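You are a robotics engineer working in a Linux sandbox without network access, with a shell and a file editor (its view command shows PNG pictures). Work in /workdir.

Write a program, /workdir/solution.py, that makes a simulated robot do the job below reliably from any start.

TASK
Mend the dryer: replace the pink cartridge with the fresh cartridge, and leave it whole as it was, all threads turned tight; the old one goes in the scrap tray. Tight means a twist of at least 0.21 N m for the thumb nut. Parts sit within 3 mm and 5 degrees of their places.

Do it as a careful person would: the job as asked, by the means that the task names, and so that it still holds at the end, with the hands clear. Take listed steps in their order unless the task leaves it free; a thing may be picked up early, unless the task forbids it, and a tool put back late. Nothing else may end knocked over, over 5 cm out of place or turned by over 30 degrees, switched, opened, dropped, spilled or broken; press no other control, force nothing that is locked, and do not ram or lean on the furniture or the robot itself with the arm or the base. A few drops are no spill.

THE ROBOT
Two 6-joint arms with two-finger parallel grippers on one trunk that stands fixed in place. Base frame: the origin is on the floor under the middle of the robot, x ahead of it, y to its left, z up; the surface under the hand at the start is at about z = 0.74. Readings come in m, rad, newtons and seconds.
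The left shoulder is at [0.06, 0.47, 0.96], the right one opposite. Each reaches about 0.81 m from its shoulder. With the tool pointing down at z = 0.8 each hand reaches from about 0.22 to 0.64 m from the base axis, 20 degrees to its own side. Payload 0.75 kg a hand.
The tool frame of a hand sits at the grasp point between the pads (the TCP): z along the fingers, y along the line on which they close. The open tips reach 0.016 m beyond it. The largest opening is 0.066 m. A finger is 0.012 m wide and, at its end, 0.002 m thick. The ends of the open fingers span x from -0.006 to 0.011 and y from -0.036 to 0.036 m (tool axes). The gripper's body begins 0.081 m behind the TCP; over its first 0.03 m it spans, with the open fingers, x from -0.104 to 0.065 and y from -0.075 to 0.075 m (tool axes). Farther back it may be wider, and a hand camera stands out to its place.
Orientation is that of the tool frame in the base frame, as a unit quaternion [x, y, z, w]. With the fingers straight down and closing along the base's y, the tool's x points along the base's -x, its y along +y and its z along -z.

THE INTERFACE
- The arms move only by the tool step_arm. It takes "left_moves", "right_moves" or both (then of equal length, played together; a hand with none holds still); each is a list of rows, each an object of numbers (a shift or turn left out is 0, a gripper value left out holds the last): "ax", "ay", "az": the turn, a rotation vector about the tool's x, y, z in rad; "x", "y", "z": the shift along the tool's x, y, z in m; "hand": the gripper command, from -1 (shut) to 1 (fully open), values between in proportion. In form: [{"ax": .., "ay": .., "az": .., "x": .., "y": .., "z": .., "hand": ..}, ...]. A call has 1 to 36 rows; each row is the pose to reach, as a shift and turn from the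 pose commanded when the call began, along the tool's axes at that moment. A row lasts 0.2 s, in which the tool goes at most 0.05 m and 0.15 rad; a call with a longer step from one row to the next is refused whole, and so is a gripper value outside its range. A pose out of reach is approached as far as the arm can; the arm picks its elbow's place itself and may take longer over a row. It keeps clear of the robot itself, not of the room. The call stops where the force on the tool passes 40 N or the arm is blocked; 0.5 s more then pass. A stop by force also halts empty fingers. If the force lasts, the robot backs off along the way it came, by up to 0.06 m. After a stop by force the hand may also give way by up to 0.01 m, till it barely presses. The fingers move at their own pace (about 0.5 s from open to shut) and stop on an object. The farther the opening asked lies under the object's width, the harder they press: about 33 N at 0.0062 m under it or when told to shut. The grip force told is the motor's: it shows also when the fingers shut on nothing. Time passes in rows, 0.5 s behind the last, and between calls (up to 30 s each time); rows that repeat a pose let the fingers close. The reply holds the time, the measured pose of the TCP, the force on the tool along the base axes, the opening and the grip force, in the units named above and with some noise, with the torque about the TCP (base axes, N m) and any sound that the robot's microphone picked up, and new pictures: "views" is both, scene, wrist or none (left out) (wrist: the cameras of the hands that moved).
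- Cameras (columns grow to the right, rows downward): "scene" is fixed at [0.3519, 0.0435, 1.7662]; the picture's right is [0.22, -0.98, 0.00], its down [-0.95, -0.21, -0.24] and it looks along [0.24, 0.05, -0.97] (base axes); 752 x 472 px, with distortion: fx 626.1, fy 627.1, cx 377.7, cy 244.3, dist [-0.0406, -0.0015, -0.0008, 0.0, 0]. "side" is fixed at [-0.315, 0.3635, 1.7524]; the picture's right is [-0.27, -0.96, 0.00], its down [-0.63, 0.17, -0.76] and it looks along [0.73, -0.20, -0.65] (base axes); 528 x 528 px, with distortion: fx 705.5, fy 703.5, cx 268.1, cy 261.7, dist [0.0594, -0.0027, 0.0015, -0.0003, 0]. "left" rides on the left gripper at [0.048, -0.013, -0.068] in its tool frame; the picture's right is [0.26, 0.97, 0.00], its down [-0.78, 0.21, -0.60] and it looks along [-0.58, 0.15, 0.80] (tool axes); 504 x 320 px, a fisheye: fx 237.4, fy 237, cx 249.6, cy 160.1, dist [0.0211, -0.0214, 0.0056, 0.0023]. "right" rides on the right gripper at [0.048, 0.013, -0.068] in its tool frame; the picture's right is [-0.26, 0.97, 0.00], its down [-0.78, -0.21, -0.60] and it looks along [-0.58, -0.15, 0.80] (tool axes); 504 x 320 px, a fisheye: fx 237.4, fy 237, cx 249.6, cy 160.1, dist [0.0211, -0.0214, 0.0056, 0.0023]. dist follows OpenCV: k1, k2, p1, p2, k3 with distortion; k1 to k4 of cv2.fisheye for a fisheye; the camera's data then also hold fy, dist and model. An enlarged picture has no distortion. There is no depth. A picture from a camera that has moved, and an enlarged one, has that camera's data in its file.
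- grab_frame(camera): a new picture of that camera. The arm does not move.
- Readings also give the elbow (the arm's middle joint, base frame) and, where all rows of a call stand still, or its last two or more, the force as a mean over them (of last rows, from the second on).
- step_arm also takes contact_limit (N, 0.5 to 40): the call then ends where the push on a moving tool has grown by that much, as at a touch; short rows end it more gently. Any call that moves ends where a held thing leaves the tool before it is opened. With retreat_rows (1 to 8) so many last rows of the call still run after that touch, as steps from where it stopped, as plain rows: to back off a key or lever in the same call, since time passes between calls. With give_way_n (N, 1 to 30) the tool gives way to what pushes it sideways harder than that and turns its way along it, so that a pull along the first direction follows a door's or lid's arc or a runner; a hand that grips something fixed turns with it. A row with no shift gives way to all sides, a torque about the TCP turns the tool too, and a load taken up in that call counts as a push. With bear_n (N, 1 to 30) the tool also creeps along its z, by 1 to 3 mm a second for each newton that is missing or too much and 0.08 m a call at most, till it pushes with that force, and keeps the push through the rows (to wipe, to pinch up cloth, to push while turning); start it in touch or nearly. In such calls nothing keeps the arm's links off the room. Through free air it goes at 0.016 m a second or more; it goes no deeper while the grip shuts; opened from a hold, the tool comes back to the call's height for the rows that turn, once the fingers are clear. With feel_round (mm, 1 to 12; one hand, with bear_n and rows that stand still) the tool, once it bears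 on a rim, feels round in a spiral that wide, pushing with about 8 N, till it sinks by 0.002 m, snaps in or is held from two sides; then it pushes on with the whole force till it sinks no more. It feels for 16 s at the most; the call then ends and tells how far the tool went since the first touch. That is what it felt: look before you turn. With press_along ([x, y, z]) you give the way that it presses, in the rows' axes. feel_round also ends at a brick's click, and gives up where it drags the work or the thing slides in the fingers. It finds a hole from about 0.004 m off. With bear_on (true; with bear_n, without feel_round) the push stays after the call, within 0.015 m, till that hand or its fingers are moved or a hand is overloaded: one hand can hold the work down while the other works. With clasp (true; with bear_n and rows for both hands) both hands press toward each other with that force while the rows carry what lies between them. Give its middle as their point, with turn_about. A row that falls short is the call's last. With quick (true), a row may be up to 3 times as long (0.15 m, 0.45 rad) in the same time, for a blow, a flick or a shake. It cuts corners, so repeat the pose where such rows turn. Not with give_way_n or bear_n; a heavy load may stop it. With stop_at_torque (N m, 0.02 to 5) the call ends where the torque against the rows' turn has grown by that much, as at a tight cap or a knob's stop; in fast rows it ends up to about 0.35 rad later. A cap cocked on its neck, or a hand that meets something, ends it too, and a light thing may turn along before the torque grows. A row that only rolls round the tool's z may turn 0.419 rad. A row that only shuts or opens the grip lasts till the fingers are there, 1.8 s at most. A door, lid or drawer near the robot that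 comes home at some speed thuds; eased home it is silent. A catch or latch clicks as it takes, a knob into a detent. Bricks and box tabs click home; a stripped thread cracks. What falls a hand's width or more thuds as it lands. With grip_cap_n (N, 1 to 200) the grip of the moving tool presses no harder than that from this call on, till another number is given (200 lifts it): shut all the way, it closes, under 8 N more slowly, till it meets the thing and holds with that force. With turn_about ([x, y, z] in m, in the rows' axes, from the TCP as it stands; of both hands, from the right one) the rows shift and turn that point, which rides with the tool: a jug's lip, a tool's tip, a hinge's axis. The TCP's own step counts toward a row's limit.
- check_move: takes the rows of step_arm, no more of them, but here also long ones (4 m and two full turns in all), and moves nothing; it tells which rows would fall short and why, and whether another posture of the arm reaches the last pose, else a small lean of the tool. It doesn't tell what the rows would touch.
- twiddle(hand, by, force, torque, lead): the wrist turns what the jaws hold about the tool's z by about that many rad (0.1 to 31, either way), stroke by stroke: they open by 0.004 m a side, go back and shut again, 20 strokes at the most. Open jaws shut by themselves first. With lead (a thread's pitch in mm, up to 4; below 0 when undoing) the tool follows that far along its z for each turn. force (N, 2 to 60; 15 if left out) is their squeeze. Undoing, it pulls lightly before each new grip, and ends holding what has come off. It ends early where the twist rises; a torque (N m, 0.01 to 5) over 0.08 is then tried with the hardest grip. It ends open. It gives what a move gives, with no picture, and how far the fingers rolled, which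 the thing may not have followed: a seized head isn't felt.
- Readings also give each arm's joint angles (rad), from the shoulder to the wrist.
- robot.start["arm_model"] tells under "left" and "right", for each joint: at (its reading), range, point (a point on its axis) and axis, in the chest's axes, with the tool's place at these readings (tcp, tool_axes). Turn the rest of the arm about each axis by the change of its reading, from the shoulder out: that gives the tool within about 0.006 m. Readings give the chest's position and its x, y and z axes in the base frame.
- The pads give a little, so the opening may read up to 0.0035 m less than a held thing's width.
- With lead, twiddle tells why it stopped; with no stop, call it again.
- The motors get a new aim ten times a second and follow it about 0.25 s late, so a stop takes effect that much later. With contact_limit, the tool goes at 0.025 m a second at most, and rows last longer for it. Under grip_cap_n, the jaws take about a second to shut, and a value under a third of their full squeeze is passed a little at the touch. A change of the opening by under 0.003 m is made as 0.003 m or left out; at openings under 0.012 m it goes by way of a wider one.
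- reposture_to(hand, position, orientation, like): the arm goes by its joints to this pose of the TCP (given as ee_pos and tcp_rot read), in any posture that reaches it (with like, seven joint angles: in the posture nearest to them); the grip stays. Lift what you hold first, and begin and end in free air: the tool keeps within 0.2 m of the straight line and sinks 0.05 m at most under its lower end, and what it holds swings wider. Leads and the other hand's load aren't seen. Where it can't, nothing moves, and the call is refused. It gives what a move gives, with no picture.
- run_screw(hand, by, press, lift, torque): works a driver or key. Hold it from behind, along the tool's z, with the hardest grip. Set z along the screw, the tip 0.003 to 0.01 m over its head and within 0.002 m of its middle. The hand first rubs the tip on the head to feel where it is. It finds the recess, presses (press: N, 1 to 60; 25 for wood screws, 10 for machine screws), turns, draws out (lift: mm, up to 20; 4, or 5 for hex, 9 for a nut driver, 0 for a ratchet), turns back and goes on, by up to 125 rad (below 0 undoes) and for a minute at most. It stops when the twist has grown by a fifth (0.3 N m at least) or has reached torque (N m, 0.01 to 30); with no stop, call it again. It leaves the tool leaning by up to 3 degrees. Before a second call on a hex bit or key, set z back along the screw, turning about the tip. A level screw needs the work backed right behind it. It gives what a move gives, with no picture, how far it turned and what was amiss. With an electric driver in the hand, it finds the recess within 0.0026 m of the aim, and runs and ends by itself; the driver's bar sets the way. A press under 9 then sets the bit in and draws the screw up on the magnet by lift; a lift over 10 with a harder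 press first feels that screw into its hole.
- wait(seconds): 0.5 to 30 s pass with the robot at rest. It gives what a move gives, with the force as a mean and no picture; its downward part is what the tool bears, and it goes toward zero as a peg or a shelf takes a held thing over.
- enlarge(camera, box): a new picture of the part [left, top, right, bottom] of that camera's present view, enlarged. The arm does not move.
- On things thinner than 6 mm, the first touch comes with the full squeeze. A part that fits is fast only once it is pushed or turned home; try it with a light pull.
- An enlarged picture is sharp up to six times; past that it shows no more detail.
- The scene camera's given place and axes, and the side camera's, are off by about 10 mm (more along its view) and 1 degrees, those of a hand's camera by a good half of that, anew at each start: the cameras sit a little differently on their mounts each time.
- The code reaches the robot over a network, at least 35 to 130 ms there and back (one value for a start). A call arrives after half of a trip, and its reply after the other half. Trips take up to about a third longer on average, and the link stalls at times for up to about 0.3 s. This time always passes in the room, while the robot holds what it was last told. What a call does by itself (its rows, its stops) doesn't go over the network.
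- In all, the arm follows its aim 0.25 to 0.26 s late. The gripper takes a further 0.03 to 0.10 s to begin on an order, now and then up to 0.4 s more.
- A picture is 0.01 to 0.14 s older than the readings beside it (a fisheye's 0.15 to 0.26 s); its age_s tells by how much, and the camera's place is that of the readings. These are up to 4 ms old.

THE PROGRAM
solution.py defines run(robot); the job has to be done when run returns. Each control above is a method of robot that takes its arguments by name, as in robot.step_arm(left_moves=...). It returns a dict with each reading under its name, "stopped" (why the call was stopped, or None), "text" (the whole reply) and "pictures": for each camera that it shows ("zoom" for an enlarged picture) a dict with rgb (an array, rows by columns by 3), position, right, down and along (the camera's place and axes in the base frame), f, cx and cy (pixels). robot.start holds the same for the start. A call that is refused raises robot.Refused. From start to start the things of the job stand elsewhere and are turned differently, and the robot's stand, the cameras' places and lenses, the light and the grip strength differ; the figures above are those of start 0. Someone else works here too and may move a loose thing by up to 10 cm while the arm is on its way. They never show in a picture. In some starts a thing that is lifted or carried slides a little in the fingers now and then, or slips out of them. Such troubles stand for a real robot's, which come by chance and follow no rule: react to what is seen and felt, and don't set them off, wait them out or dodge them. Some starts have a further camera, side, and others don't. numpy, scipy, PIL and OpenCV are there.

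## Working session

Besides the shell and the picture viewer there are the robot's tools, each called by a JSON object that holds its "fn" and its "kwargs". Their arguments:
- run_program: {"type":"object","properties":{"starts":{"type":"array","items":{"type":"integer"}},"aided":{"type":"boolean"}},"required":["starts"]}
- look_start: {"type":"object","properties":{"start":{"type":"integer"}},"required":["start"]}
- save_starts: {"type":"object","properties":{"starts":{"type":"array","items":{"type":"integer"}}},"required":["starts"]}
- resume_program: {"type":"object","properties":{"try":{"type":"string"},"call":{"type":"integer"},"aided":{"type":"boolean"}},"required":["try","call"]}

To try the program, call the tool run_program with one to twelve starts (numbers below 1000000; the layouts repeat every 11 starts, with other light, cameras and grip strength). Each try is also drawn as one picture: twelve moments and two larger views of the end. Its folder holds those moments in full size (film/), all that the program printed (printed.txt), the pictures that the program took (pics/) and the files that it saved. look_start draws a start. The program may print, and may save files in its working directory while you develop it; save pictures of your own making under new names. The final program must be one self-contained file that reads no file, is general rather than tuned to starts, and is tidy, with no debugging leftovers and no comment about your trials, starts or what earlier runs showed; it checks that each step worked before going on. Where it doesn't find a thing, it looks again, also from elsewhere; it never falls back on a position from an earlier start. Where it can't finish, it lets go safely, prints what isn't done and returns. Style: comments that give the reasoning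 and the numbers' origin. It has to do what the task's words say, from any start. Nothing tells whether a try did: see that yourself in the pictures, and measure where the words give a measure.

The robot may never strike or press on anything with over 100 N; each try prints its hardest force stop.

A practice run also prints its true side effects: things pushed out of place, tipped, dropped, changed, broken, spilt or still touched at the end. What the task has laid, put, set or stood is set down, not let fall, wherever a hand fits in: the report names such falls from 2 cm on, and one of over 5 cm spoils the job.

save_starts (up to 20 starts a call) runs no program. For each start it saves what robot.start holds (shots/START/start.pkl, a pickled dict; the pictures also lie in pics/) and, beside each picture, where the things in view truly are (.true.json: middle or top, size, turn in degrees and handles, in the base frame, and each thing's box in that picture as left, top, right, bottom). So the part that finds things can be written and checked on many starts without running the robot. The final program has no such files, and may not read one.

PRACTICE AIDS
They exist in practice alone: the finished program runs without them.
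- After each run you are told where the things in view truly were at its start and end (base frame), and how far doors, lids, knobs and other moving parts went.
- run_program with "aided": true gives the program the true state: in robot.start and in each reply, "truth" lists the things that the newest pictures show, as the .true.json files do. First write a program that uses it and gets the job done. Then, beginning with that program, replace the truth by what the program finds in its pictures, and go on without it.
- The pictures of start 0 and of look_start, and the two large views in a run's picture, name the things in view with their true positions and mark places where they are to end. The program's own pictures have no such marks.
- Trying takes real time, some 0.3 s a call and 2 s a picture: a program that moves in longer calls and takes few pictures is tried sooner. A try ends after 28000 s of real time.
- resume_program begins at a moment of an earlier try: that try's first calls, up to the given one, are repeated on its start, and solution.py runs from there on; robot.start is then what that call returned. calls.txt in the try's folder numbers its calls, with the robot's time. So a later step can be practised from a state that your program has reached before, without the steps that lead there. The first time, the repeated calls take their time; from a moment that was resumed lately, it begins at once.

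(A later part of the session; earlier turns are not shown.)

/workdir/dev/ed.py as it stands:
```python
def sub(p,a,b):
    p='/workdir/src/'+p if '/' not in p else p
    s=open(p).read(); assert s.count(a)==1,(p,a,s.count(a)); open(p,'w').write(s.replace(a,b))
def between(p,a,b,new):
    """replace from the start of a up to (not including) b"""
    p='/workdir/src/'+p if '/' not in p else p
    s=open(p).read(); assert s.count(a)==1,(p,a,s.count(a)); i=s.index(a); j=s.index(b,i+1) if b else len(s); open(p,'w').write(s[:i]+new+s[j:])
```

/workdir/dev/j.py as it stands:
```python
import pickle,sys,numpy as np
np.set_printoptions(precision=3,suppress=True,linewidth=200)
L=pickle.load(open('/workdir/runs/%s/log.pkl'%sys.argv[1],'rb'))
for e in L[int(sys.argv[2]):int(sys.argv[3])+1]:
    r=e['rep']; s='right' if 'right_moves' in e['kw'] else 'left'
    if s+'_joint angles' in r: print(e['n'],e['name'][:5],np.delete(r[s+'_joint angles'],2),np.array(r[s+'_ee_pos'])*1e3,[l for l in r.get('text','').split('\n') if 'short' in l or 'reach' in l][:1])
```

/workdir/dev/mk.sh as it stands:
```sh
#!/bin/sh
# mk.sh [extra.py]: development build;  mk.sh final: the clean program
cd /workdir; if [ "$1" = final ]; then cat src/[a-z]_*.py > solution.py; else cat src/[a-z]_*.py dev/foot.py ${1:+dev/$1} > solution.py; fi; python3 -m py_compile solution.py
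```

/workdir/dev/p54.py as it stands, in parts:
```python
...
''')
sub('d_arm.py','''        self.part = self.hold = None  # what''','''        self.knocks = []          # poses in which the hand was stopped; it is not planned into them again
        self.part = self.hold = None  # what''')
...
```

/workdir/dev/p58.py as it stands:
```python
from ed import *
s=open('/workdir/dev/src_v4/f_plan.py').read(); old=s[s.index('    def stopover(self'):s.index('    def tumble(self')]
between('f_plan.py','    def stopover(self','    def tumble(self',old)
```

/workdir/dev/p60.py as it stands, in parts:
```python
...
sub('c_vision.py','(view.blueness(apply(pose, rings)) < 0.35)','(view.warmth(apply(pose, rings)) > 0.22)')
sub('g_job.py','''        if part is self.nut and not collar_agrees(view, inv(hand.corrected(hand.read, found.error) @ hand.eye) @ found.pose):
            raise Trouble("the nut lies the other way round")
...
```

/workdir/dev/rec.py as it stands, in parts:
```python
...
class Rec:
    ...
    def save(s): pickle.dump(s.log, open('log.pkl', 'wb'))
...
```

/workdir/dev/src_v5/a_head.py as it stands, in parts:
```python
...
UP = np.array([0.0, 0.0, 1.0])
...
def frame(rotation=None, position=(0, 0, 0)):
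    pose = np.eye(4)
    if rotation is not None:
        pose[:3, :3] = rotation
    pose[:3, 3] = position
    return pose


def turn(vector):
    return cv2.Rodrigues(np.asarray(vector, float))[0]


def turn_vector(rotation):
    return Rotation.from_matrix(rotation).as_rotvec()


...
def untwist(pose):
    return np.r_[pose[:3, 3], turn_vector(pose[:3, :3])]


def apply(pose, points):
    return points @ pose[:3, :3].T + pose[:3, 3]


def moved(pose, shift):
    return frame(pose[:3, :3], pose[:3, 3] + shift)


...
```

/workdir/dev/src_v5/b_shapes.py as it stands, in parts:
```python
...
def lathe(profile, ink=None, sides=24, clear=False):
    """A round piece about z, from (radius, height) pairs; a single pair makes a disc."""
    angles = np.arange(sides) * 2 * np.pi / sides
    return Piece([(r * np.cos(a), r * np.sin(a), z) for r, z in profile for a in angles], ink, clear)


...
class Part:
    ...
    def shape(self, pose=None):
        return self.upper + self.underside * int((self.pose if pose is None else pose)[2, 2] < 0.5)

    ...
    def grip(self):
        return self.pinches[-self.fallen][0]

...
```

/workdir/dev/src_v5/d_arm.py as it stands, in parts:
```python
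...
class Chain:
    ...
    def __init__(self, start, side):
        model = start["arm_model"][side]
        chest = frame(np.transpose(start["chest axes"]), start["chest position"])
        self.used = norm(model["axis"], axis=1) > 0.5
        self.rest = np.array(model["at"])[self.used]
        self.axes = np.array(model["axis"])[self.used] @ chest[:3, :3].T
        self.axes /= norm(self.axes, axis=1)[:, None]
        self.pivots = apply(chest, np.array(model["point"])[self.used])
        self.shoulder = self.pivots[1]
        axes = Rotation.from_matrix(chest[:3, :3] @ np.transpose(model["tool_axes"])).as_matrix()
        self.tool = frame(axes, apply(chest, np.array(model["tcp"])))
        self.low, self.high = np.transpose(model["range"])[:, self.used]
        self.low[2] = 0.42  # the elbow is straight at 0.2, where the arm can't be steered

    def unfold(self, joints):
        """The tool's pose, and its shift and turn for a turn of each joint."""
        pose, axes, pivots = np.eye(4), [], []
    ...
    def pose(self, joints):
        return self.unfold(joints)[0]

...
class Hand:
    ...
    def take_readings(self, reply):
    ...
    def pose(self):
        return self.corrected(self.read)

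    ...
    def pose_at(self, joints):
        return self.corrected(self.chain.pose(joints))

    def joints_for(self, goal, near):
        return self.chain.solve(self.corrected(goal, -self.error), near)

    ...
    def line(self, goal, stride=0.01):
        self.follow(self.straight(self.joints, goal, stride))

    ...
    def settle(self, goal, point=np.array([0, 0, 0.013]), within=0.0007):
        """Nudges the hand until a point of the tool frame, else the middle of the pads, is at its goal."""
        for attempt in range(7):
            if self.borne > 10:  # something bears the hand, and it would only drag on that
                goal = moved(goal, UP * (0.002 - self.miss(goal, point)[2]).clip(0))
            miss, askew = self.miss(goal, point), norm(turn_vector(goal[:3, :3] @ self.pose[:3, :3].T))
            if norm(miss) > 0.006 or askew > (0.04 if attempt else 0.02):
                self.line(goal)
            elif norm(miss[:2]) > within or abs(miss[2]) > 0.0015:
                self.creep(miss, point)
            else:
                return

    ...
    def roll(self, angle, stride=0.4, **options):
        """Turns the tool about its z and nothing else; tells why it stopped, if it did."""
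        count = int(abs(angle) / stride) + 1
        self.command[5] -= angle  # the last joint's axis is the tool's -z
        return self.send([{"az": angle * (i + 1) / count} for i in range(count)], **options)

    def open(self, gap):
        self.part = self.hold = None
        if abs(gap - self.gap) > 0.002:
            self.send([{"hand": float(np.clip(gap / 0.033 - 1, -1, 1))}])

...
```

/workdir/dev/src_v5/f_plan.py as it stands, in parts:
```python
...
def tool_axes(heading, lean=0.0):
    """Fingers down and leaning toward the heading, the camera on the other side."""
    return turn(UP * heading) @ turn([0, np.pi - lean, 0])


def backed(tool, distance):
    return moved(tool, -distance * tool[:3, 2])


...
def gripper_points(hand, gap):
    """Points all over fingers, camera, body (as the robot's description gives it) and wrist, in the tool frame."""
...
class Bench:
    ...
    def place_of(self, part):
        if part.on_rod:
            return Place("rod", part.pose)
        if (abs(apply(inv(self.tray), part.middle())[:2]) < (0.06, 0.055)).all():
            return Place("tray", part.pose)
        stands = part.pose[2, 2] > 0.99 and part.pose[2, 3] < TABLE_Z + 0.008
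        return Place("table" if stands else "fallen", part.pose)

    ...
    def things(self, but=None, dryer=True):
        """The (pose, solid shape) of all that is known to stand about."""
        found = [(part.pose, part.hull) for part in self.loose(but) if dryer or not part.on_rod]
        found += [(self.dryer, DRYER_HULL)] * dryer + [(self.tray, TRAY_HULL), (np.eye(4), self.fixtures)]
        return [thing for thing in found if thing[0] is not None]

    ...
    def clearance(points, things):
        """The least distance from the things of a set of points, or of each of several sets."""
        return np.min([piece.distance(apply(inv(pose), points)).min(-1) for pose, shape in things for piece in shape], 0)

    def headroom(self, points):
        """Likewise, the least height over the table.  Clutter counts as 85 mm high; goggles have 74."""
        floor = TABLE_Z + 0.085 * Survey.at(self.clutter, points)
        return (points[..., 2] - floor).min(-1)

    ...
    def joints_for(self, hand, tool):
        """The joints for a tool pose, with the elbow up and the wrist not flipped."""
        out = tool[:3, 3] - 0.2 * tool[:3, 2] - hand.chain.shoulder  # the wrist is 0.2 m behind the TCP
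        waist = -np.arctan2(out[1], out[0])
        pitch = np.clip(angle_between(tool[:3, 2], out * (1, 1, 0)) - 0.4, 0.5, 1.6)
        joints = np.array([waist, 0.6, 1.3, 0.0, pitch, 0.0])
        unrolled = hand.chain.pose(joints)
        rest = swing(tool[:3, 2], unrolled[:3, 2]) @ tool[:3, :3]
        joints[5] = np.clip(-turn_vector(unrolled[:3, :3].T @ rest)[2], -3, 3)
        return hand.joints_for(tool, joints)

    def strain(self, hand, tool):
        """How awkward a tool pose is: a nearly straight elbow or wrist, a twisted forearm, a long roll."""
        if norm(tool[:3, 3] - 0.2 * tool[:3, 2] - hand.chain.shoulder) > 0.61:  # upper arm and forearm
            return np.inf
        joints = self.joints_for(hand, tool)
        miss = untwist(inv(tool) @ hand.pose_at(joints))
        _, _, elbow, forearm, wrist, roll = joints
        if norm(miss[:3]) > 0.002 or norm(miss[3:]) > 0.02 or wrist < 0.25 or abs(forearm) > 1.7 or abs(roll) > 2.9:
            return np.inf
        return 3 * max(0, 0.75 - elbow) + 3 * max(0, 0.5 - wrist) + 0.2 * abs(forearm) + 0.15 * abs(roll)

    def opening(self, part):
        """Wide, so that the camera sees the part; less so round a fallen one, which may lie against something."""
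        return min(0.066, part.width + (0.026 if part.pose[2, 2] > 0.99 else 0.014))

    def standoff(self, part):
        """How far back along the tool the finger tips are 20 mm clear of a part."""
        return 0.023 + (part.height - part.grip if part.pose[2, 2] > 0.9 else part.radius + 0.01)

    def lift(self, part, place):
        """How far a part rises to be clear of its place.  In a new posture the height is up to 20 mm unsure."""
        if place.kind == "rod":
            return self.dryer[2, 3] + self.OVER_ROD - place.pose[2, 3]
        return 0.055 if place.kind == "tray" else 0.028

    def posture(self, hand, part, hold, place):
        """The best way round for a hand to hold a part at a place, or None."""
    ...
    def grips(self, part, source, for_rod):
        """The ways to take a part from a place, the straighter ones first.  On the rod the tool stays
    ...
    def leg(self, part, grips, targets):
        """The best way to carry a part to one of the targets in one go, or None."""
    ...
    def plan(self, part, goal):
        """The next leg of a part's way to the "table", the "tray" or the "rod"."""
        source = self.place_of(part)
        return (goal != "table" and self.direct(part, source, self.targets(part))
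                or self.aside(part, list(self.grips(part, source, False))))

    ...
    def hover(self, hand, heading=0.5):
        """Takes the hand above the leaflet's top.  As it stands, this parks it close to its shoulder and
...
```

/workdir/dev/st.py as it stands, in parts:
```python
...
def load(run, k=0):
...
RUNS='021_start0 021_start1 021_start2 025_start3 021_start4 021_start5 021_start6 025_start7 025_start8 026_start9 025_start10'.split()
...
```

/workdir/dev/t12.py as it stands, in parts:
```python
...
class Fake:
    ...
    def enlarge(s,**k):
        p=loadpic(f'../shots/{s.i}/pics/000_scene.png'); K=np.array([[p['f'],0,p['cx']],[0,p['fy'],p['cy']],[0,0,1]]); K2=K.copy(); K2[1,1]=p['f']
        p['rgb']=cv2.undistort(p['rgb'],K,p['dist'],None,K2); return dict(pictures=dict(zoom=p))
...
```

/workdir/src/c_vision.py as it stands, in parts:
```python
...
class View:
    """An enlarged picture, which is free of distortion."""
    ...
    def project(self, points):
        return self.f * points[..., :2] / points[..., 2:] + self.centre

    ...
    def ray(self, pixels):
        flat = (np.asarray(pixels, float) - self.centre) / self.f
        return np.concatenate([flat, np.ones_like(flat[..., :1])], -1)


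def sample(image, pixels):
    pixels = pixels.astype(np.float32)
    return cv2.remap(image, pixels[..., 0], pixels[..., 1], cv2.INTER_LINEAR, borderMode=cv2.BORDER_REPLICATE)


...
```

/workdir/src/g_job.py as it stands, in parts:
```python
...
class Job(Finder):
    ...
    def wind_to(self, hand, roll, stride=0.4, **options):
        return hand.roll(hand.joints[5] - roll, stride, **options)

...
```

```bash
cd /workdir/dev; python3 j.py 032_start27 222 246; echo; python3 j.py 032_start24 280 292; grep -n "^\[2[78]" ../runs/032_start24/out.txt | head
```

```text
223 step_ [ 0.211  1.035  0.777  0.761  1.042 -1.344] [668.1 217.8 844.9] []
224 wait [ 0.211  1.035  0.778  0.761  1.042 -1.344] [668.  217.8 844.5] []
226 step_ [ 0.253  1.164  0.611  0.733  1.052 -1.272] [673.3 191.8 816.8] []
227 step_ [ 0.257  1.171  0.579  0.712  1.056 -1.258] [677.6 190.9 821. ] []
228 step_ [ 0.258  1.173  0.564  0.707  1.066 -1.243] [677.6 189.3 824.4] []
229 step_ [ 0.258  1.173  0.565  0.707  1.072 -1.246] [676.5 189.2 824.4] []
230 step_ [ 0.258  1.173  0.565  0.71   1.068 -1.255] [677.  188.9 824.9] []
231 step_ [ 0.258  1.173  0.564  0.71   1.068 -1.255] [677.  188.9 824.8] []
232 step_ [ 0.258  1.173  0.564  0.71   1.07  -1.255] [676.8 189.  824.7] []
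233 step_ [ 0.258  1.173  0.565  0.712  1.07  -1.257] [676.7 189.1 824.6] []
234 step_ [ 0.288  1.23   0.571  0.73   0.958 -1.262] [680.2 173.  791.3] []
235 wait [ 0.288  1.23   0.571  0.73   0.958 -1.262] [680. 173. 791.] []
237 step_ [ 0.293  1.236  0.55   0.714  0.967 -1.243] [680.2 169.8 793.1] []
238 step_ [ 0.297  1.22   0.562  0.716  0.958 -1.251] [681.1 168.2 800.5] []
239 step_ [ 0.344  1.246  0.408  0.454  1.103 -1.018] [672.8 167.8 807.4] []
240 step_ [ 0.346  1.213  0.44   0.454  1.079 -1.021] [675.7 166.9 819.7] []
241 step_ [ 0.339  1.215  0.438  0.459  1.087 -1.031] [675.9 170.2 818.3] []
242 step_ [ 0.337  1.232  0.393  0.457  1.107 -1.014] [678.5 169.6 822.1] []
243 step_ [ 0.337  1.23   0.398  0.454  1.108 -1.012] [677.9 170.2 821.9] []
244 step_ [ 0.333  1.227  0.407  0.454  1.103 -1.012] [678.6 172.7 821.4] []
245 step_ [ 0.333  1.229  0.394  0.449  1.108 -1.007] [679.6 172.9 823.8] []
246 step_ [ 0.333  1.152  0.452  0.445  1.129 -0.983] [675.1 174.4 851.5] []

280 wait [-0.888 -0.145  1.717 -0.01   1.651  0.007] [ 247.3  703.8 1065.9] []
282 step_ [-0.504 -0.159  1.726  0.009  1.648 -0.01 ] [ 320.8  611.9 1067.5] []
283 step_ [ 0.604 -0.19   1.747  0.705  0.848  0.714] [ 363.7 -143.1 1157.7] []
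284 step_ [ 0.703 -0.185  1.747  1.318  0.178  1.361] [ 419.1 -120.9 1261.4] []
285 step_ [ 0.791 -0.18   1.744  1.953 -0.461  1.986] [ 458.6 -183.6 1236. ] []
286 step_ [ 0.878 -0.185  1.756  2.59  -1.098  2.588] [ 383.5 -226.1 1114.4] []
287 step_ [ 0.949 -0.188  1.742  3.054 -1.597  3.056] [ 249.  -235.6 1072. ] []
288 wait [-0.503 -0.162  1.73   0.009  1.648 -0.01 ] [ 320.1  611.1 1067.3] []
290 step_ [ 0.791 -0.19   1.742  2.274 -0.778  2.258] [ 449.4 -228.3 1183.7] []
291 step_ [ 0.649 -0.192  1.745  1.59  -0.124  1.702] [ 473.  -187.6 1273.9] []
292 step_ [ 0.515 -0.194  1.744  1.052  0.517  1.028] [ 431.3 -161.  1226.2] []
27:[27 t100] get_clear L nut
28:[28 t102] get_clear R nut
29:[28 t102] search nut
```

```bash
cd /workdir/dev && cat > p61.py <<'EOF'
from ed import *
sub('d_arm.py','''        self.low[2] = 0.42  # the elbow is straight at 0.2, where the arm can't be steered
''','''        self.low[2] = 0.42     # the elbow is straight at 0.2, where the arm can't be steered
        self.high[1] -= 0.025  # the shoulder's command runs this far ahead of it, and has to stay in range
        self.waist_way, self.roll_way = np.sign([self.axes[0] @ UP, self.axes[5] @ self.tool[:3, 2]])  # the arms mirror
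''')
sub('d_arm.py','''        self.command[5] -= angle  # the last joint's axis is the tool's -z
''','''        self.command[5] += angle * self.chain.roll_way
''')
sub('d_arm.py','''        """Nudges the hand until a point of the tool frame, else the middle of the pads, is at its goal."""
''','''        """Nudges the hand until a point of the tool frame, else the middle of the pads, is at its goal,
        or as near to it as the joints' stops allow."""
        goal = self.pose_at(self.joints_for(goal, self.joints))
''')
sub('f_plan.py','waist = -np.arctan2(out[1], out[0])','waist = hand.chain.waist_way * np.arctan2(out[1], out[0])')
sub('f_plan.py','np.clip(-turn_vector(unrolled[:3, :3].T @ rest)[2], -3, 3)','np.clip(hand.chain.roll_way * turn_vector(unrolled[:3, :3].T @ rest)[2], -3, 3)')
between('f_plan.py','    def strain(self','    def opening(','''    def strain(self, hand, tool):
        """How awkward a tool pose is: a shoulder near its stop, a nearly straight elbow or wrist,
        a twisted forearm, a long roll."""
        if norm(tool[:3, 3] - 0.2 * tool[:3, 2] - hand.chain.shoulder) > 0.61:  # upper arm and forearm
            return np.inf
        joints = self.joints_for(hand, tool)
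        miss = untwist(inv(tool) @ hand.pose_at(joints))
        _, shoulder, elbow, forearm, wrist, roll = joints
        if norm(miss[:3]) > 0.002 or norm(miss[3:]) > 0.02 or wrist < 0.25 or abs(forearm) > 1.7 or abs(roll) > 2.9:
            return np.inf
        return (25 * max(0, shoulder - 1.1) + 3 * max(0, 0.75 - elbow) + 3 * max(0, 0.5 - wrist)
                + 0.2 * abs(forearm) + 0.15 * abs(roll))

''')
sub('g_job.py','return hand.roll(hand.joints[5] - roll, stride, **options)','return hand.roll(hand.chain.roll_way * (roll - hand.joints[5]), stride, **options)')
EOF
python3 p61.py; cat lib.py | head -30; python3 - <<'EOF'
from st import *
j=load(RUNS[0])
for h in j.hands: print(h.side,h.chain.axes.round(2).tolist(),h.chain.waist_way,h.chain.roll_way,h.chain.low,h.chain.high)
EOF
```

```text
import sys, glob, time
from tools import *
for f in sorted(glob.glob('/workdir/src/[a-g]_*.py')): exec(compile(open(f).read(), f, 'exec'))
def draw(view, shape, pose, blockers=(), img=None, z=1.0, gamma=0.7):
    if img is None: img = cv2.resize((255*(view.rgb/255)**gamma).astype(np.uint8), None, fx=z, fy=z, interpolation=cv2.INTER_CUBIC)
    rim = outline(view, shape, pose, blockers)
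    if not len(rim.points): return img
    px = view.project(apply(pose, rim.points)); o, m = edges_across(view, px, rim, 4)
    s = (m*np.exp(-.5*o**2)).max(1)
    for q, w in zip(px, s):
        cv2.circle(img, tuple(np.round(((q+.5)*z-.5)*8).astype(int)), 8, (0,255,0) if w>.3 else (255,0,0), -1, cv2.LINE_AA, 3)
    return img
left [[0.0, 0.0, -1.0], [0.19, 0.98, 0.0], [0.19, 0.98, 0.0], [-0.98, 0.19, -0.03], [0.19, 0.98, 0.0], [0.02, -0.0, 1.0]] -1.0 -1.0 [-3.0543 -1.8151  0.42   -3.0543 -1.8326 -3.0543] [3.0543 1.1967 3.1067 3.0543 2.1991 3.0543]
right [[0.0, 0.0, 1.0], [-0.88, 0.48, 0.0], [-0.88, 0.48, 0.0], [0.46, 0.84, 0.28], [-0.88, 0.48, 0.0], [-0.01, -0.02, -1.0]] 1.0 1.0 [-3.0543 -1.8151  0.42   -3.0543 -1.8326 -3.0543] [3.0543 1.1967 3.1067 3.0543 2.1991 3.0543]
```

```bash
cd /workdir/dev && python3 - <<'EOF'
from ed import *
sub('g_job.py','''        return hand.roll(hand.chain.roll_way * (roll - hand.joints[5]), stride, **options)''','''        """Turns the wrist to an angle that grows the way a nut comes off."""
        return hand.roll(-hand.chain.roll_way * hand.joints[5] - roll, stride, **options)''')
EOF
cat > t71.py <<'EOF'
from st import *
_go=go
def go(j,part,goal):
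    s=''; t=time.time()
    for k in range(6):
        if j.place_of(part).kind==goal: break
        try: leg=j.plan(part,goal)
        except Trouble as e: s+=' FAIL'; break
        h=leg.grip.hand; sh=[h and j.joints_for(h,j.posture(h,part,leg.grip.hold,p).tool)[1] for p in (leg.grip.source,leg.place)]
        part.pose=leg.place.pose; part.on_rod=leg.place.kind=='rod'
        s+=' %s%.0f c%.1f sh%.2f/%.2f %s%s;'%(h.side[0],np.degrees(leg.grip.lean),leg.cost,*sh,leg.place.kind,'' if part.on_rod else str((part.pose[:2,3]*100).round().astype(int)))
    return s+' %.0fs'%(time.time()-t)
for i in map(int,sys.argv[1:]):
    j=load(RUNS[i]); print(i,*[part.name[:3]+go(j,part,goal) for part,goal in ((j.nut,'table'),(j.lid,'table'),(j.jacket,'table'),(j.pink,'tray'),(j.fresh,'rod'))],flush=True)
EOF
export OMP_NUM_THREADS=1; (python3 t71.py 0 1 2 3 4 5 > o1.txt 2>&1 &  python3 t71.py 6 7 8 9 10 > o2.txt 2>&1; wait); cat o1.txt o2.txt
```

```text
0 nut l0 c1.3 sh0.82/0.73 table[52 38]; 1s lid l0 c1.7 sh0.84/0.68 table[42 18]; 4s jac l5 c1.9 sh0.79/0.31 table[40 32]; 4s pin l5 c3.4 sh0.80/0.92 table[46  6]; r35 c1.5 sh0.91/0.95 tray[61 -7]; 15s fre l45 c5.5 sh1.13/0.97 table[46  6]; l5 c0.2 sh0.92/0.80 rod; 6s
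1 nut l0 c1.6 sh0.74/0.50 table[42 34]; 2s lid l0 c2.2 sh0.77/0.46 table[36 22]; 3s jac l5 c2.8 sh0.73/0.12 table[36 46]; 5s pin l0 c0.1 sh0.81/0.91 tray[46  6]; 1s fre l35 c5.7 sh0.99/0.86 table[34 -6]; l5 c0.2 sh0.93/0.74 rod; 12s
2 nut l0 c1.5 sh0.80/0.56 table[40 24]; 3s lid l0 c1.4 sh0.82/0.64 table[50 38]; 4s jac l5 c2.0 sh0.77/0.67 table[42 10]; 6s pin l10 c3.6 sh0.71/1.00 table[40 -4]; r25 c1.2 sh0.62/0.88 tray[ 59 -13]; 13s fre l45 c5.4 sh1.12/0.68 table[36 38]; l5 c0.2 sh0.19/0.78 rod; 5s
3 nut l0 c1.6 sh0.29/1.04 table[60 28]; 2s lid l0 c2.2 sh0.32/0.30 table[36 44]; 3s jac l0 c2.3 sh0.38/0.96 table[54 16]; 3s pin l0 c0.1 sh0.39/0.77 tray[35  3]; 1s fre l0 c0.4 sh0.39/0.39 rod; 2s
4 nut l0 c1.5 sh0.43/0.38 table[38 42]; 3s lid l0 c2.1 sh0.46/0.45 table[36 24]; 3s jac l0 c2.3 sh0.51/0.23 table[38 56]; 2s pin l10 c2.1 sh0.42/1.09 tray[49  1]; 0s fre l0 c0.1 sh0.71/0.52 rod; 1s
5 nut l0 c1.4 sh0.81/0.67 table[50 36]; 2s lid l5 c1.7 sh0.75/0.46 table[40 28]; 4s jac l5 c2.2 sh0.79/0.61 table[44 16]; 5s pin l10 c2.8 sh0.73/1.13 tray[48  1]; 1s fre l35 c14.2 sh1.09/0.59 table[38 42]; l5 c0.2 sh0.22/0.80 rod; 4s
6 nut l0 c1.2 sh0.43/0.49 table[36 24]; 3s lid l0 c1.5 sh0.46/0.32 table[36 38]; 3s jac l0 c2.2 sh0.51/0.60 table[36 10]; 2s pin l0 c3.9 sh0.52/0.81 table[48 14]; l25 c2.1 sh0.94/1.01 tray[50 -2]; 11s fre l10 c0.7 sh1.08/0.43 rod; 1s
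7 nut l0 c1.3 sh0.67/0.65 table[50 44]; 2s lid l0 c1.7 sh0.69/0.38 table[38 38]; 3s jac l0 c1.8 sh0.74/0.34 table[36 24]; 2s pin l10 c1.5 sh0.62/1.00 tray[45 -1]; 2s fre l10 c0.7 sh1.03/0.62 rod; 1s
8 nut l0 c1.6 sh0.62/0.46 table[38 32]; 3s lid l0 c2.2 sh0.64/0.31 table[36 46]; 5s jac l0 c3.0 sh0.69/0.31 table[40 60]; 2s pin l0 c0.2 sh0.70/0.85 tray[40  6]; 2s fre l25 c3.7 sh0.98/0.70 table[52 14]; l0 c0.2 sh1.01/0.70 rod; 9s
9 nut l0 c1.5 sh0.46/0.51 table[44 44]; 2s lid l0 c1.9 sh0.49/0.49 table[36 24]; 3s jac l0 c1.9 sh0.54/0.18 table[34 36]; 2s pin l10 c1.5 sh0.45/0.99 tray[42 -1]; 1s fre l0 c0.1 sh0.89/0.56 rod; 1s
10 nut l0 c1.3 sh0.57/0.54 table[46 40]; 1s lid l0 c1.6 sh0.60/0.41 table[38 30]; 4s jac l0 c2.3 sh0.65/0.15 table[36 48]; 2s pin l0 c0.1 sh0.66/0.80 tray[38  4]; 1s fre l15 c3.1 sh1.10/0.75 table[52 14]; l0 c0.1 sh0.92/0.66 rod; 7s
```

```bash
cd /workdir/dev && cat > t72.py <<'EOF'
from st import *
np.set_printoptions(precision=2,suppress=True,linewidth=200)
for run in sys.argv[1:]:
    j=load(run)
    for part,goal in ((j.nut,'table'),(j.lid,'table'),(j.jacket,'table'),(j.pink,'tray')): go(j,part,goal)
    part=j.fresh; print(run,part.pose[:3,3],j.dryer[:3,3],[ (p.name[:3],p.pose[:2,3]) for p in j.parts])
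    for g in j.grips(part,j.place_of(part),False):
        t=j.posture(g.hand,part,g.hold,g.source).tool; pts=gripper_points(g.hand,j.opening(part))
        poses=[t, moved(t, UP * j.lift(part, g.source)), backed(t, j.standoff(part))]
        sw=np.vstack([apply(p,pts) for p in poses])
        print(g.hand.side,'%.0f'%np.degrees(g.lean),'%.2f'%g.cost,j.joints_for(g.hand,t),'gap %.1f head %.1f'%(j.clearance(sw,j.things(part))*1e3,j.headroom(sw)*1e3),'strain',[round(j.strain(g.hand,p),2) for p in poses], [round(j.clearance(sw,[th])*1e3) for th in j.things(part)])
EOF
python3 t72.py 021_start5 032_start27 027_start16
```

```text
021_start5 [0.69 0.17 0.74] [0.56 0.23 0.74] [('nut', array([0.5 , 0.36])), ('lid', array([0.4 , 0.28])), ('jac', array([0.44, 0.16])), ('pin', array([0.48, 0.01])), ('fre', array([0.69, 0.17]))]
left 35 10.47 [ 0.45  1.09  0.73 -0.04  0.74  0.01] gap 0.6 head 48.5 strain [np.float64(0.07), np.float64(0.12), np.float64(0.01)] [115, 144, 61, 136, 1, 101, 86]
032_start27 [0.69 0.17 0.74] [0.56 0.23 0.74] [('nut', array([0.42, 0.28])), ('lid', array([0.52, 0.36])), ('jac', array([0.4 , 0.42])), ('pin', array([0.48, 0.02])), ('fre', array([0.69, 0.17]))]
left 55 5.28 [ 0.24  1.2   0.67  0.97  0.94 -1.48] gap 12.9 head 42.8 strain [np.float64(3.07), np.float64(2.12), np.float64(0.44)] [124, 68, 138, 170, 13, 136, 24]
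027_start16 [0.69 0.17 0.74] [0.56 0.23 0.74] [('nut', array([0.4 , 0.24])), ('lid', array([0.5 , 0.36])), ('jac', array([0.36, 0.38])), ('pin', array([0.48, 0.01])), ('fre', array([0.69, 0.17]))]
left 35 8.07 [ 0.45  1.1   0.72 -0.04  0.74  0.  ] gap 2.9 head 48.5 strain [np.float64(0.11), np.float64(0.16), np.float64(0.01)] [135, 110, 177, 138, 3, 103, 88]
```

View /workdir/runs/032_start27/pics/000_scene.png

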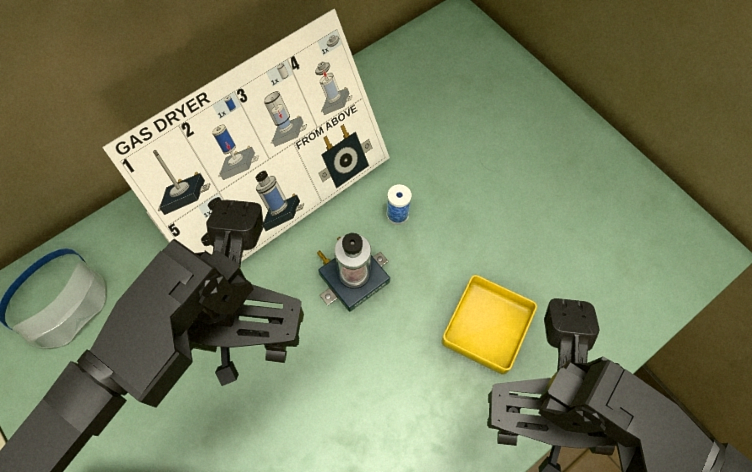

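```bash
cd /workdir && cat > dev/e30.py <<'EOF'
def main(robot):
    j = Job(robot); h = j.left
    j.hover(j.right)
    out = []
    pos = np.array([0.55, 0.25, 1.12])
    for k, R in enumerate([tool_axes(-0.4), tool_axes(-0.4, np.pi/2), tool_axes(-0.4, np.pi/2) @ turn(UP*np.pi/2), tool_axes(-0.4, np.pi/2) @ turn(UP*np.pi*0.9), tool_axes(-0.4, np.pi/2) @ turn(-UP*np.pi/2)]):
        goal = frame(R, pos + (0.12 * R[:, 2] if k else -0.1 * UP))
        h.line(goal, 0.03); h.take_readings(robot.wait(seconds=0.5))
        for cam in ('scene', 'side'):
            if cam not in robot.start['pictures']: continue
            lens = robot.start['pictures'][cam]; P = View(lens).pose; ray = apply(inv(P) @ h.read, np.array([0, 0, -0.1]))
            c = np.array([lens['cx'], lens['cy']]) + lens['f'] * ray[:2] / ray[2]; half = lens['f'] * 0.19 / norm(ray); size = np.array(lens['rgb'].shape[1::-1])
            c = np.clip(c, half, size - half)
            pic = robot.enlarge(camera=cam, box=[int(v) for v in (*(c - half), *(c + half))])['pictures']['zoom']
            out.append((cam, h.read, h.eye, pic))
    pickle.dump(out, open('grip.pkl', 'wb'))
EOF
dev/mk.sh e30.py
```

```text
(no output)
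```

{"fn": "run_program", "kwargs": {"starts": [0]}}

```text
start 0: the program ran to its end; ended at 29 s after 21 calls; force stops 0; side effects: none; picture: runs/033_start0/film.png
truly, at the start (base frame, m): fresh cartridge middle [0.66, 0.149, 0.777], turned 43.0 degrees; clear jacket middle [0.556, 0.229, 0.809], turned -45.0 degrees; dryer lid middle [0.556, 0.229, 0.862], turned -45.0 degrees; thumb nut middle [0.556, 0.229, 0.884], turned -45.0 degrees; pink cartridge middle [0.556, 0.229, 0.808], turned -45.0 degrees; gel tray top [0.602, -0.074, 0.744], turned -33.0 degrees; leaflet middle [0.773, 0.352, 0.873], turned -54.0 degrees; safety goggles middle [0.45, 0.731, 0.777], turned -30.0 degrees
truly, at the end (base frame, m): fresh cartridge middle [0.66, 0.149, 0.777], turned 43.0 degrees; clear jacket middle [0.556, 0.229, 0.809], turned -45.0 degrees; dryer lid middle [0.556, 0.229, 0.862], turned -45.0 degrees; thumb nut middle [0.556, 0.229, 0.884], turned -45.0 degrees; pink cartridge middle [0.556, 0.229, 0.808], turned -45.0 degrees; gel tray top [0.602, -0.074, 0.744], turned -33.0 degrees; leaflet middle [0.773, 0.352, 0.873], turned -54.0 degrees; scrap tray middle [0.602, -0.074, 0.757], turned -33.0 degrees
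cpu 2
```

```bash
cd /workdir/dev && cat > t73.py <<'EOF'
from lib import *
from PIL import Image
G=pickle.load(open('/workdir/runs/033_start0/grip.pkl','rb'))
ims=[]
for cam,T,eye,pic in G:
    v=View(pic); z=480/v.size[0]; im=cv2.resize((255*(v.rgb/255)**.6).astype(np.uint8),None,fx=z,fy=z,interpolation=cv2.INTER_CUBIC)
    class H: pass
    H.eye=eye
    P=gripper_points(H,0.066); px=v.project(apply(inv(v.pose)@T,P))*z
    for q in px: cv2.circle(im,tuple(q.round().astype(int)),1,(255,0,0),-1)
    ims.append(cv2.resize(im,(480,480)))
print(len(ims),[g[0] for g in G], G[0][3]['rgb'].shape)
Image.fromarray(np.vstack([np.hstack(ims[0:8:2]),np.hstack(ims[1:8:2])])).save('/workdir/pics/m.png')
EOF
python3 t73.py
```

```text
10 ['scene', 'side', 'scene', 'side', 'scene', 'side', 'scene', 'side', 'scene', 'side'] (472, 752, 3)
```

View /workdir/pics/m.png

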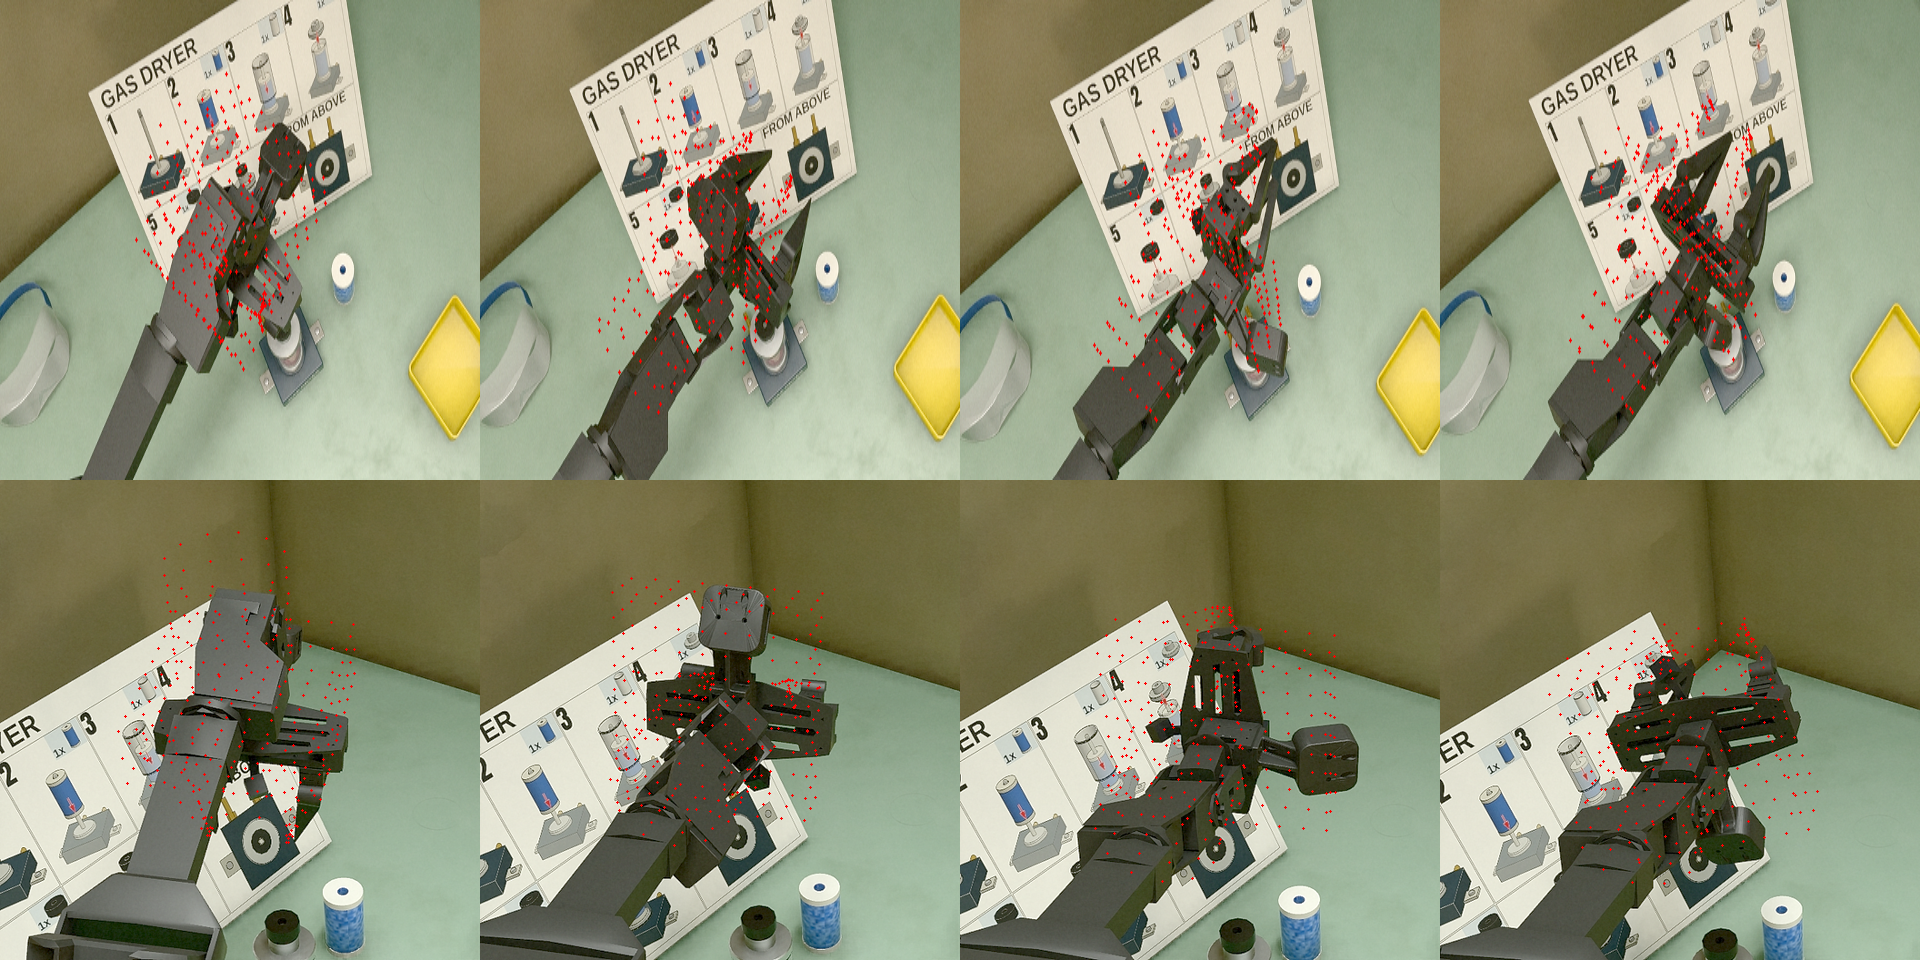

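```bash
cd /workdir/dev && cat > t74.py <<'EOF'
from lib import *
from PIL import Image
G=pickle.load(open('/workdir/runs/033_start0/grip.pkl','rb'))
def rect(i,ax,val,ur,vr,s=2.4):
    cam,T,eye,pic=G[i]; v=View(pic); u,w=[a for a in range(3) if a!=ax]
    U,W=np.meshgrid(np.arange(ur[0],ur[1],1/s),np.arange(vr[0],vr[1],1/s)); P=np.zeros(U.shape+(3,)); P[...,u]=U; P[...,w]=W; P[...,ax]=val
    im=sample(v.rgb,v.project(apply(inv(v.pose)@T,P/1000))); im=np.ascontiguousarray((255*(im/255)**.55).astype(np.uint8))
    for a in range(-300,300,20):
        if ur[0]<a<ur[1]: x=int((a-ur[0])*s); im[::3,x]=(255,0,0) if a else (0,0,255); cv2.putText(im,str(a),(x-10,10),0,.33,(0,0,0),1)
        if vr[0]<a<vr[1]: y=int((a-vr[0])*s); im[y,::3]=(255,0,0) if a else (0,0,255); cv2.putText(im,str(a),(0,y),0,.33,(0,0,0),1)
    print(i,cam,'eye in tool',((inv(T)@v.pose)[:3,3]*1e3).round())
    return im
ims=[rect(4,1,0,(-150,100),(-300,40)),rect(8,1,0,(-150,100),(-300,40)),rect(6,0,0,(-120,120),(-300,40))]
Image.fromarray(np.hstack(ims)).save('/workdir/pics/m.png')
EOF
python3 t74.py
```

```text
4 scene eye in tool [-265.  651. -232.]
8 scene eye in tool [ 266. -648. -226.]
6 scene eye in tool [ 526.  456. -217.]
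```

View /workdir/pics/m.png

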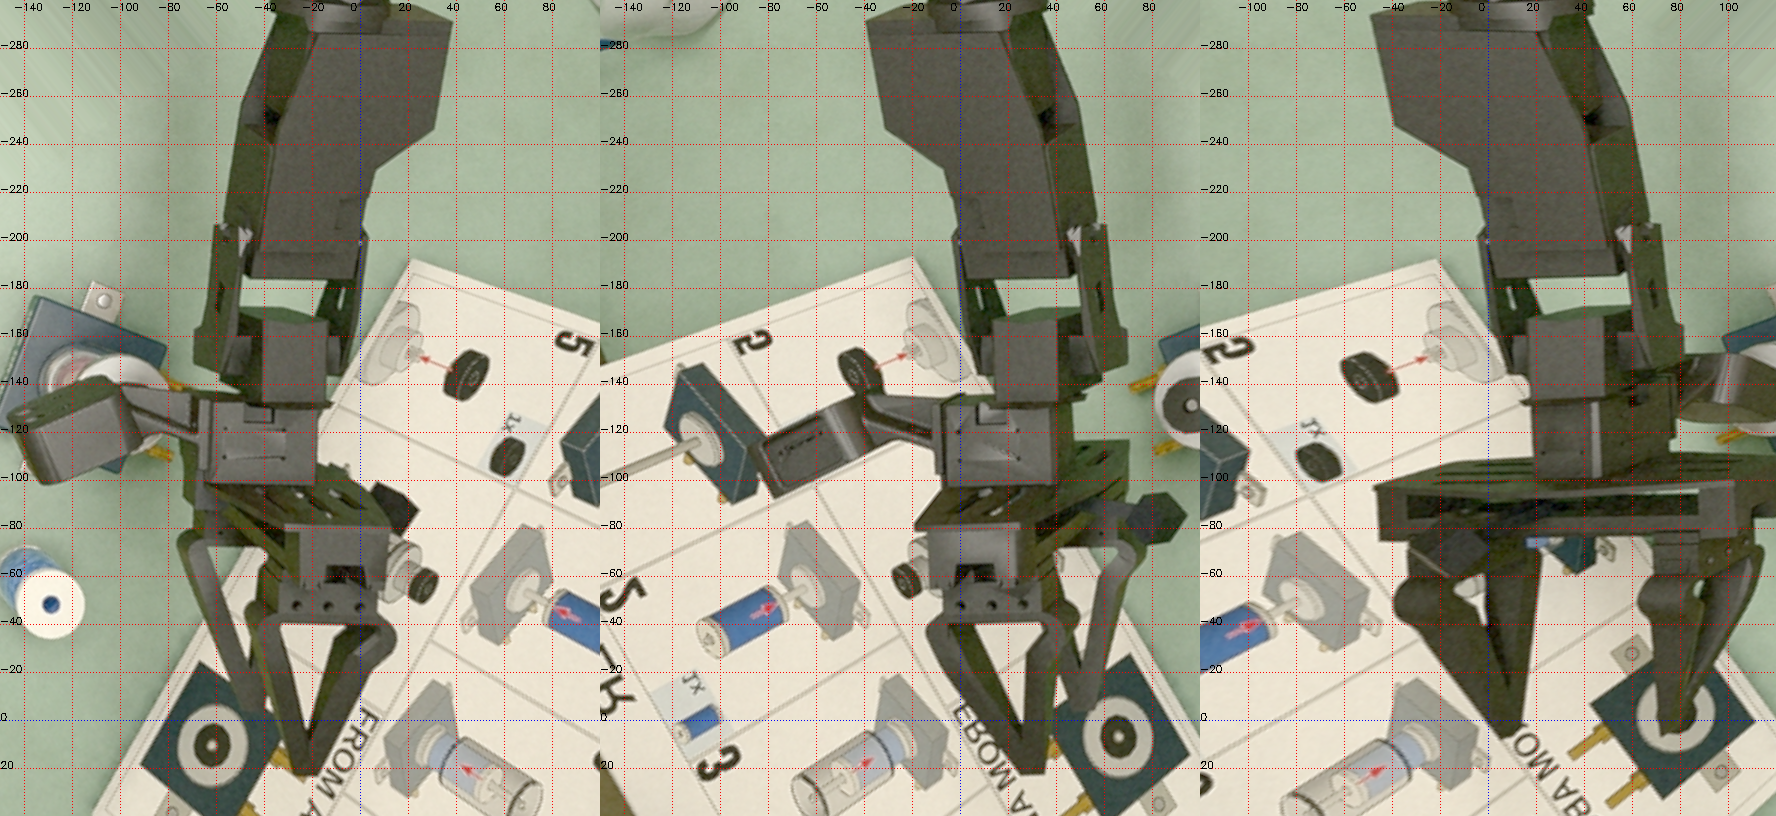

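```bash
cd /workdir/dev && cat > p62.py <<'EOF'
from ed import *
between('f_plan.py','def gripper_points(hand','Place = namedtuple','''def gripper_points(hand, gap):
    """Points all over the gripper, 20 mm apart at most, in the tool frame.  Its body is a cross whose
    spans the robot's description gives; the widths of the cross's arms were measured in pictures."""
    def box(*spans):
        grid = np.array(list(itertools.product(*(np.linspace(a, b, int((b - a) / 20) + 2) for a, b in spans))))
        return grid[((grid == grid.min(0)) | (grid == grid.max(0))).any(1)]

    camera, inner = 1000 * hand.eye[1, 3], 500 * gap
    tip, root = box((-2, 8), (inner, inner + 2), (16, 16)), box((-26, 26), (inner + 6, inner + 36), (-48, -48))
    finger = np.vstack([np.linspace(tip[[0, 2, 4, 6]], root[[0, 4, -5, -1]], 6)[1:].reshape(-1, 3), tip, root])
    body = [box((-31, 31), (-75, 75), (-100, -62)), box((-115, -40), (-27, 27), (-146, -95)),
            box((35, 65), (camera - 15, camera + 15), (-115, -57)),
            lathe([(45, z) for z in range(-240, -120, 19)], sides=14).points * 1000]
    return np.unique(np.vstack([finger, finger * (1, -1, 1)] + body), axis=0) / 1000


''')
EOF
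python3 p62.py; python3 - <<'EOF'
from lib import *
class H: eye=frame(None,(0.048,-0.013,-0.068))
P=gripper_points(H,0.066)*1000; print(len(P)); print(P[(P[:,2]>-50)&(P[:,1]>0)].round())
EOF
```

```text
378
[[-26.  39. -48.]
 [-26.  54. -48.]
 [-26.  69. -48.]
 [-21.  38. -35.]
 [-21.  62. -35.]
 [-16.  37. -22.]
 [-16.  55. -22.]
 [-12.  35. -10.]
 [-12.  49. -10.]
 [ -9.  39. -48.]
 [ -9.  54. -48.]
 [ -9.  69. -48.]
 [ -7.  34.   3.]
 [ -7.  42.   3.]
 [ -2.  33.  16.]
 [ -2.  35.  16.]
 [  8.  33.  16.]
 [  8.  35.  16.]
 [  9.  39. -48.]
 [  9.  54. -48.]
 [  9.  69. -48.]
 [ 12.  34.   3.]
 [ 12.  42.   3.]
 [ 15.  35. -10.]
 [ 15.  49. -10.]
 [ 19.  37. -22.]
 [ 19.  55. -22.]
 [ 22.  38. -35.]
 [ 22.  62. -35.]
 [ 26.  39. -48.]
 [ 26.  54. -48.]
 [ 26.  69. -48.]]
```

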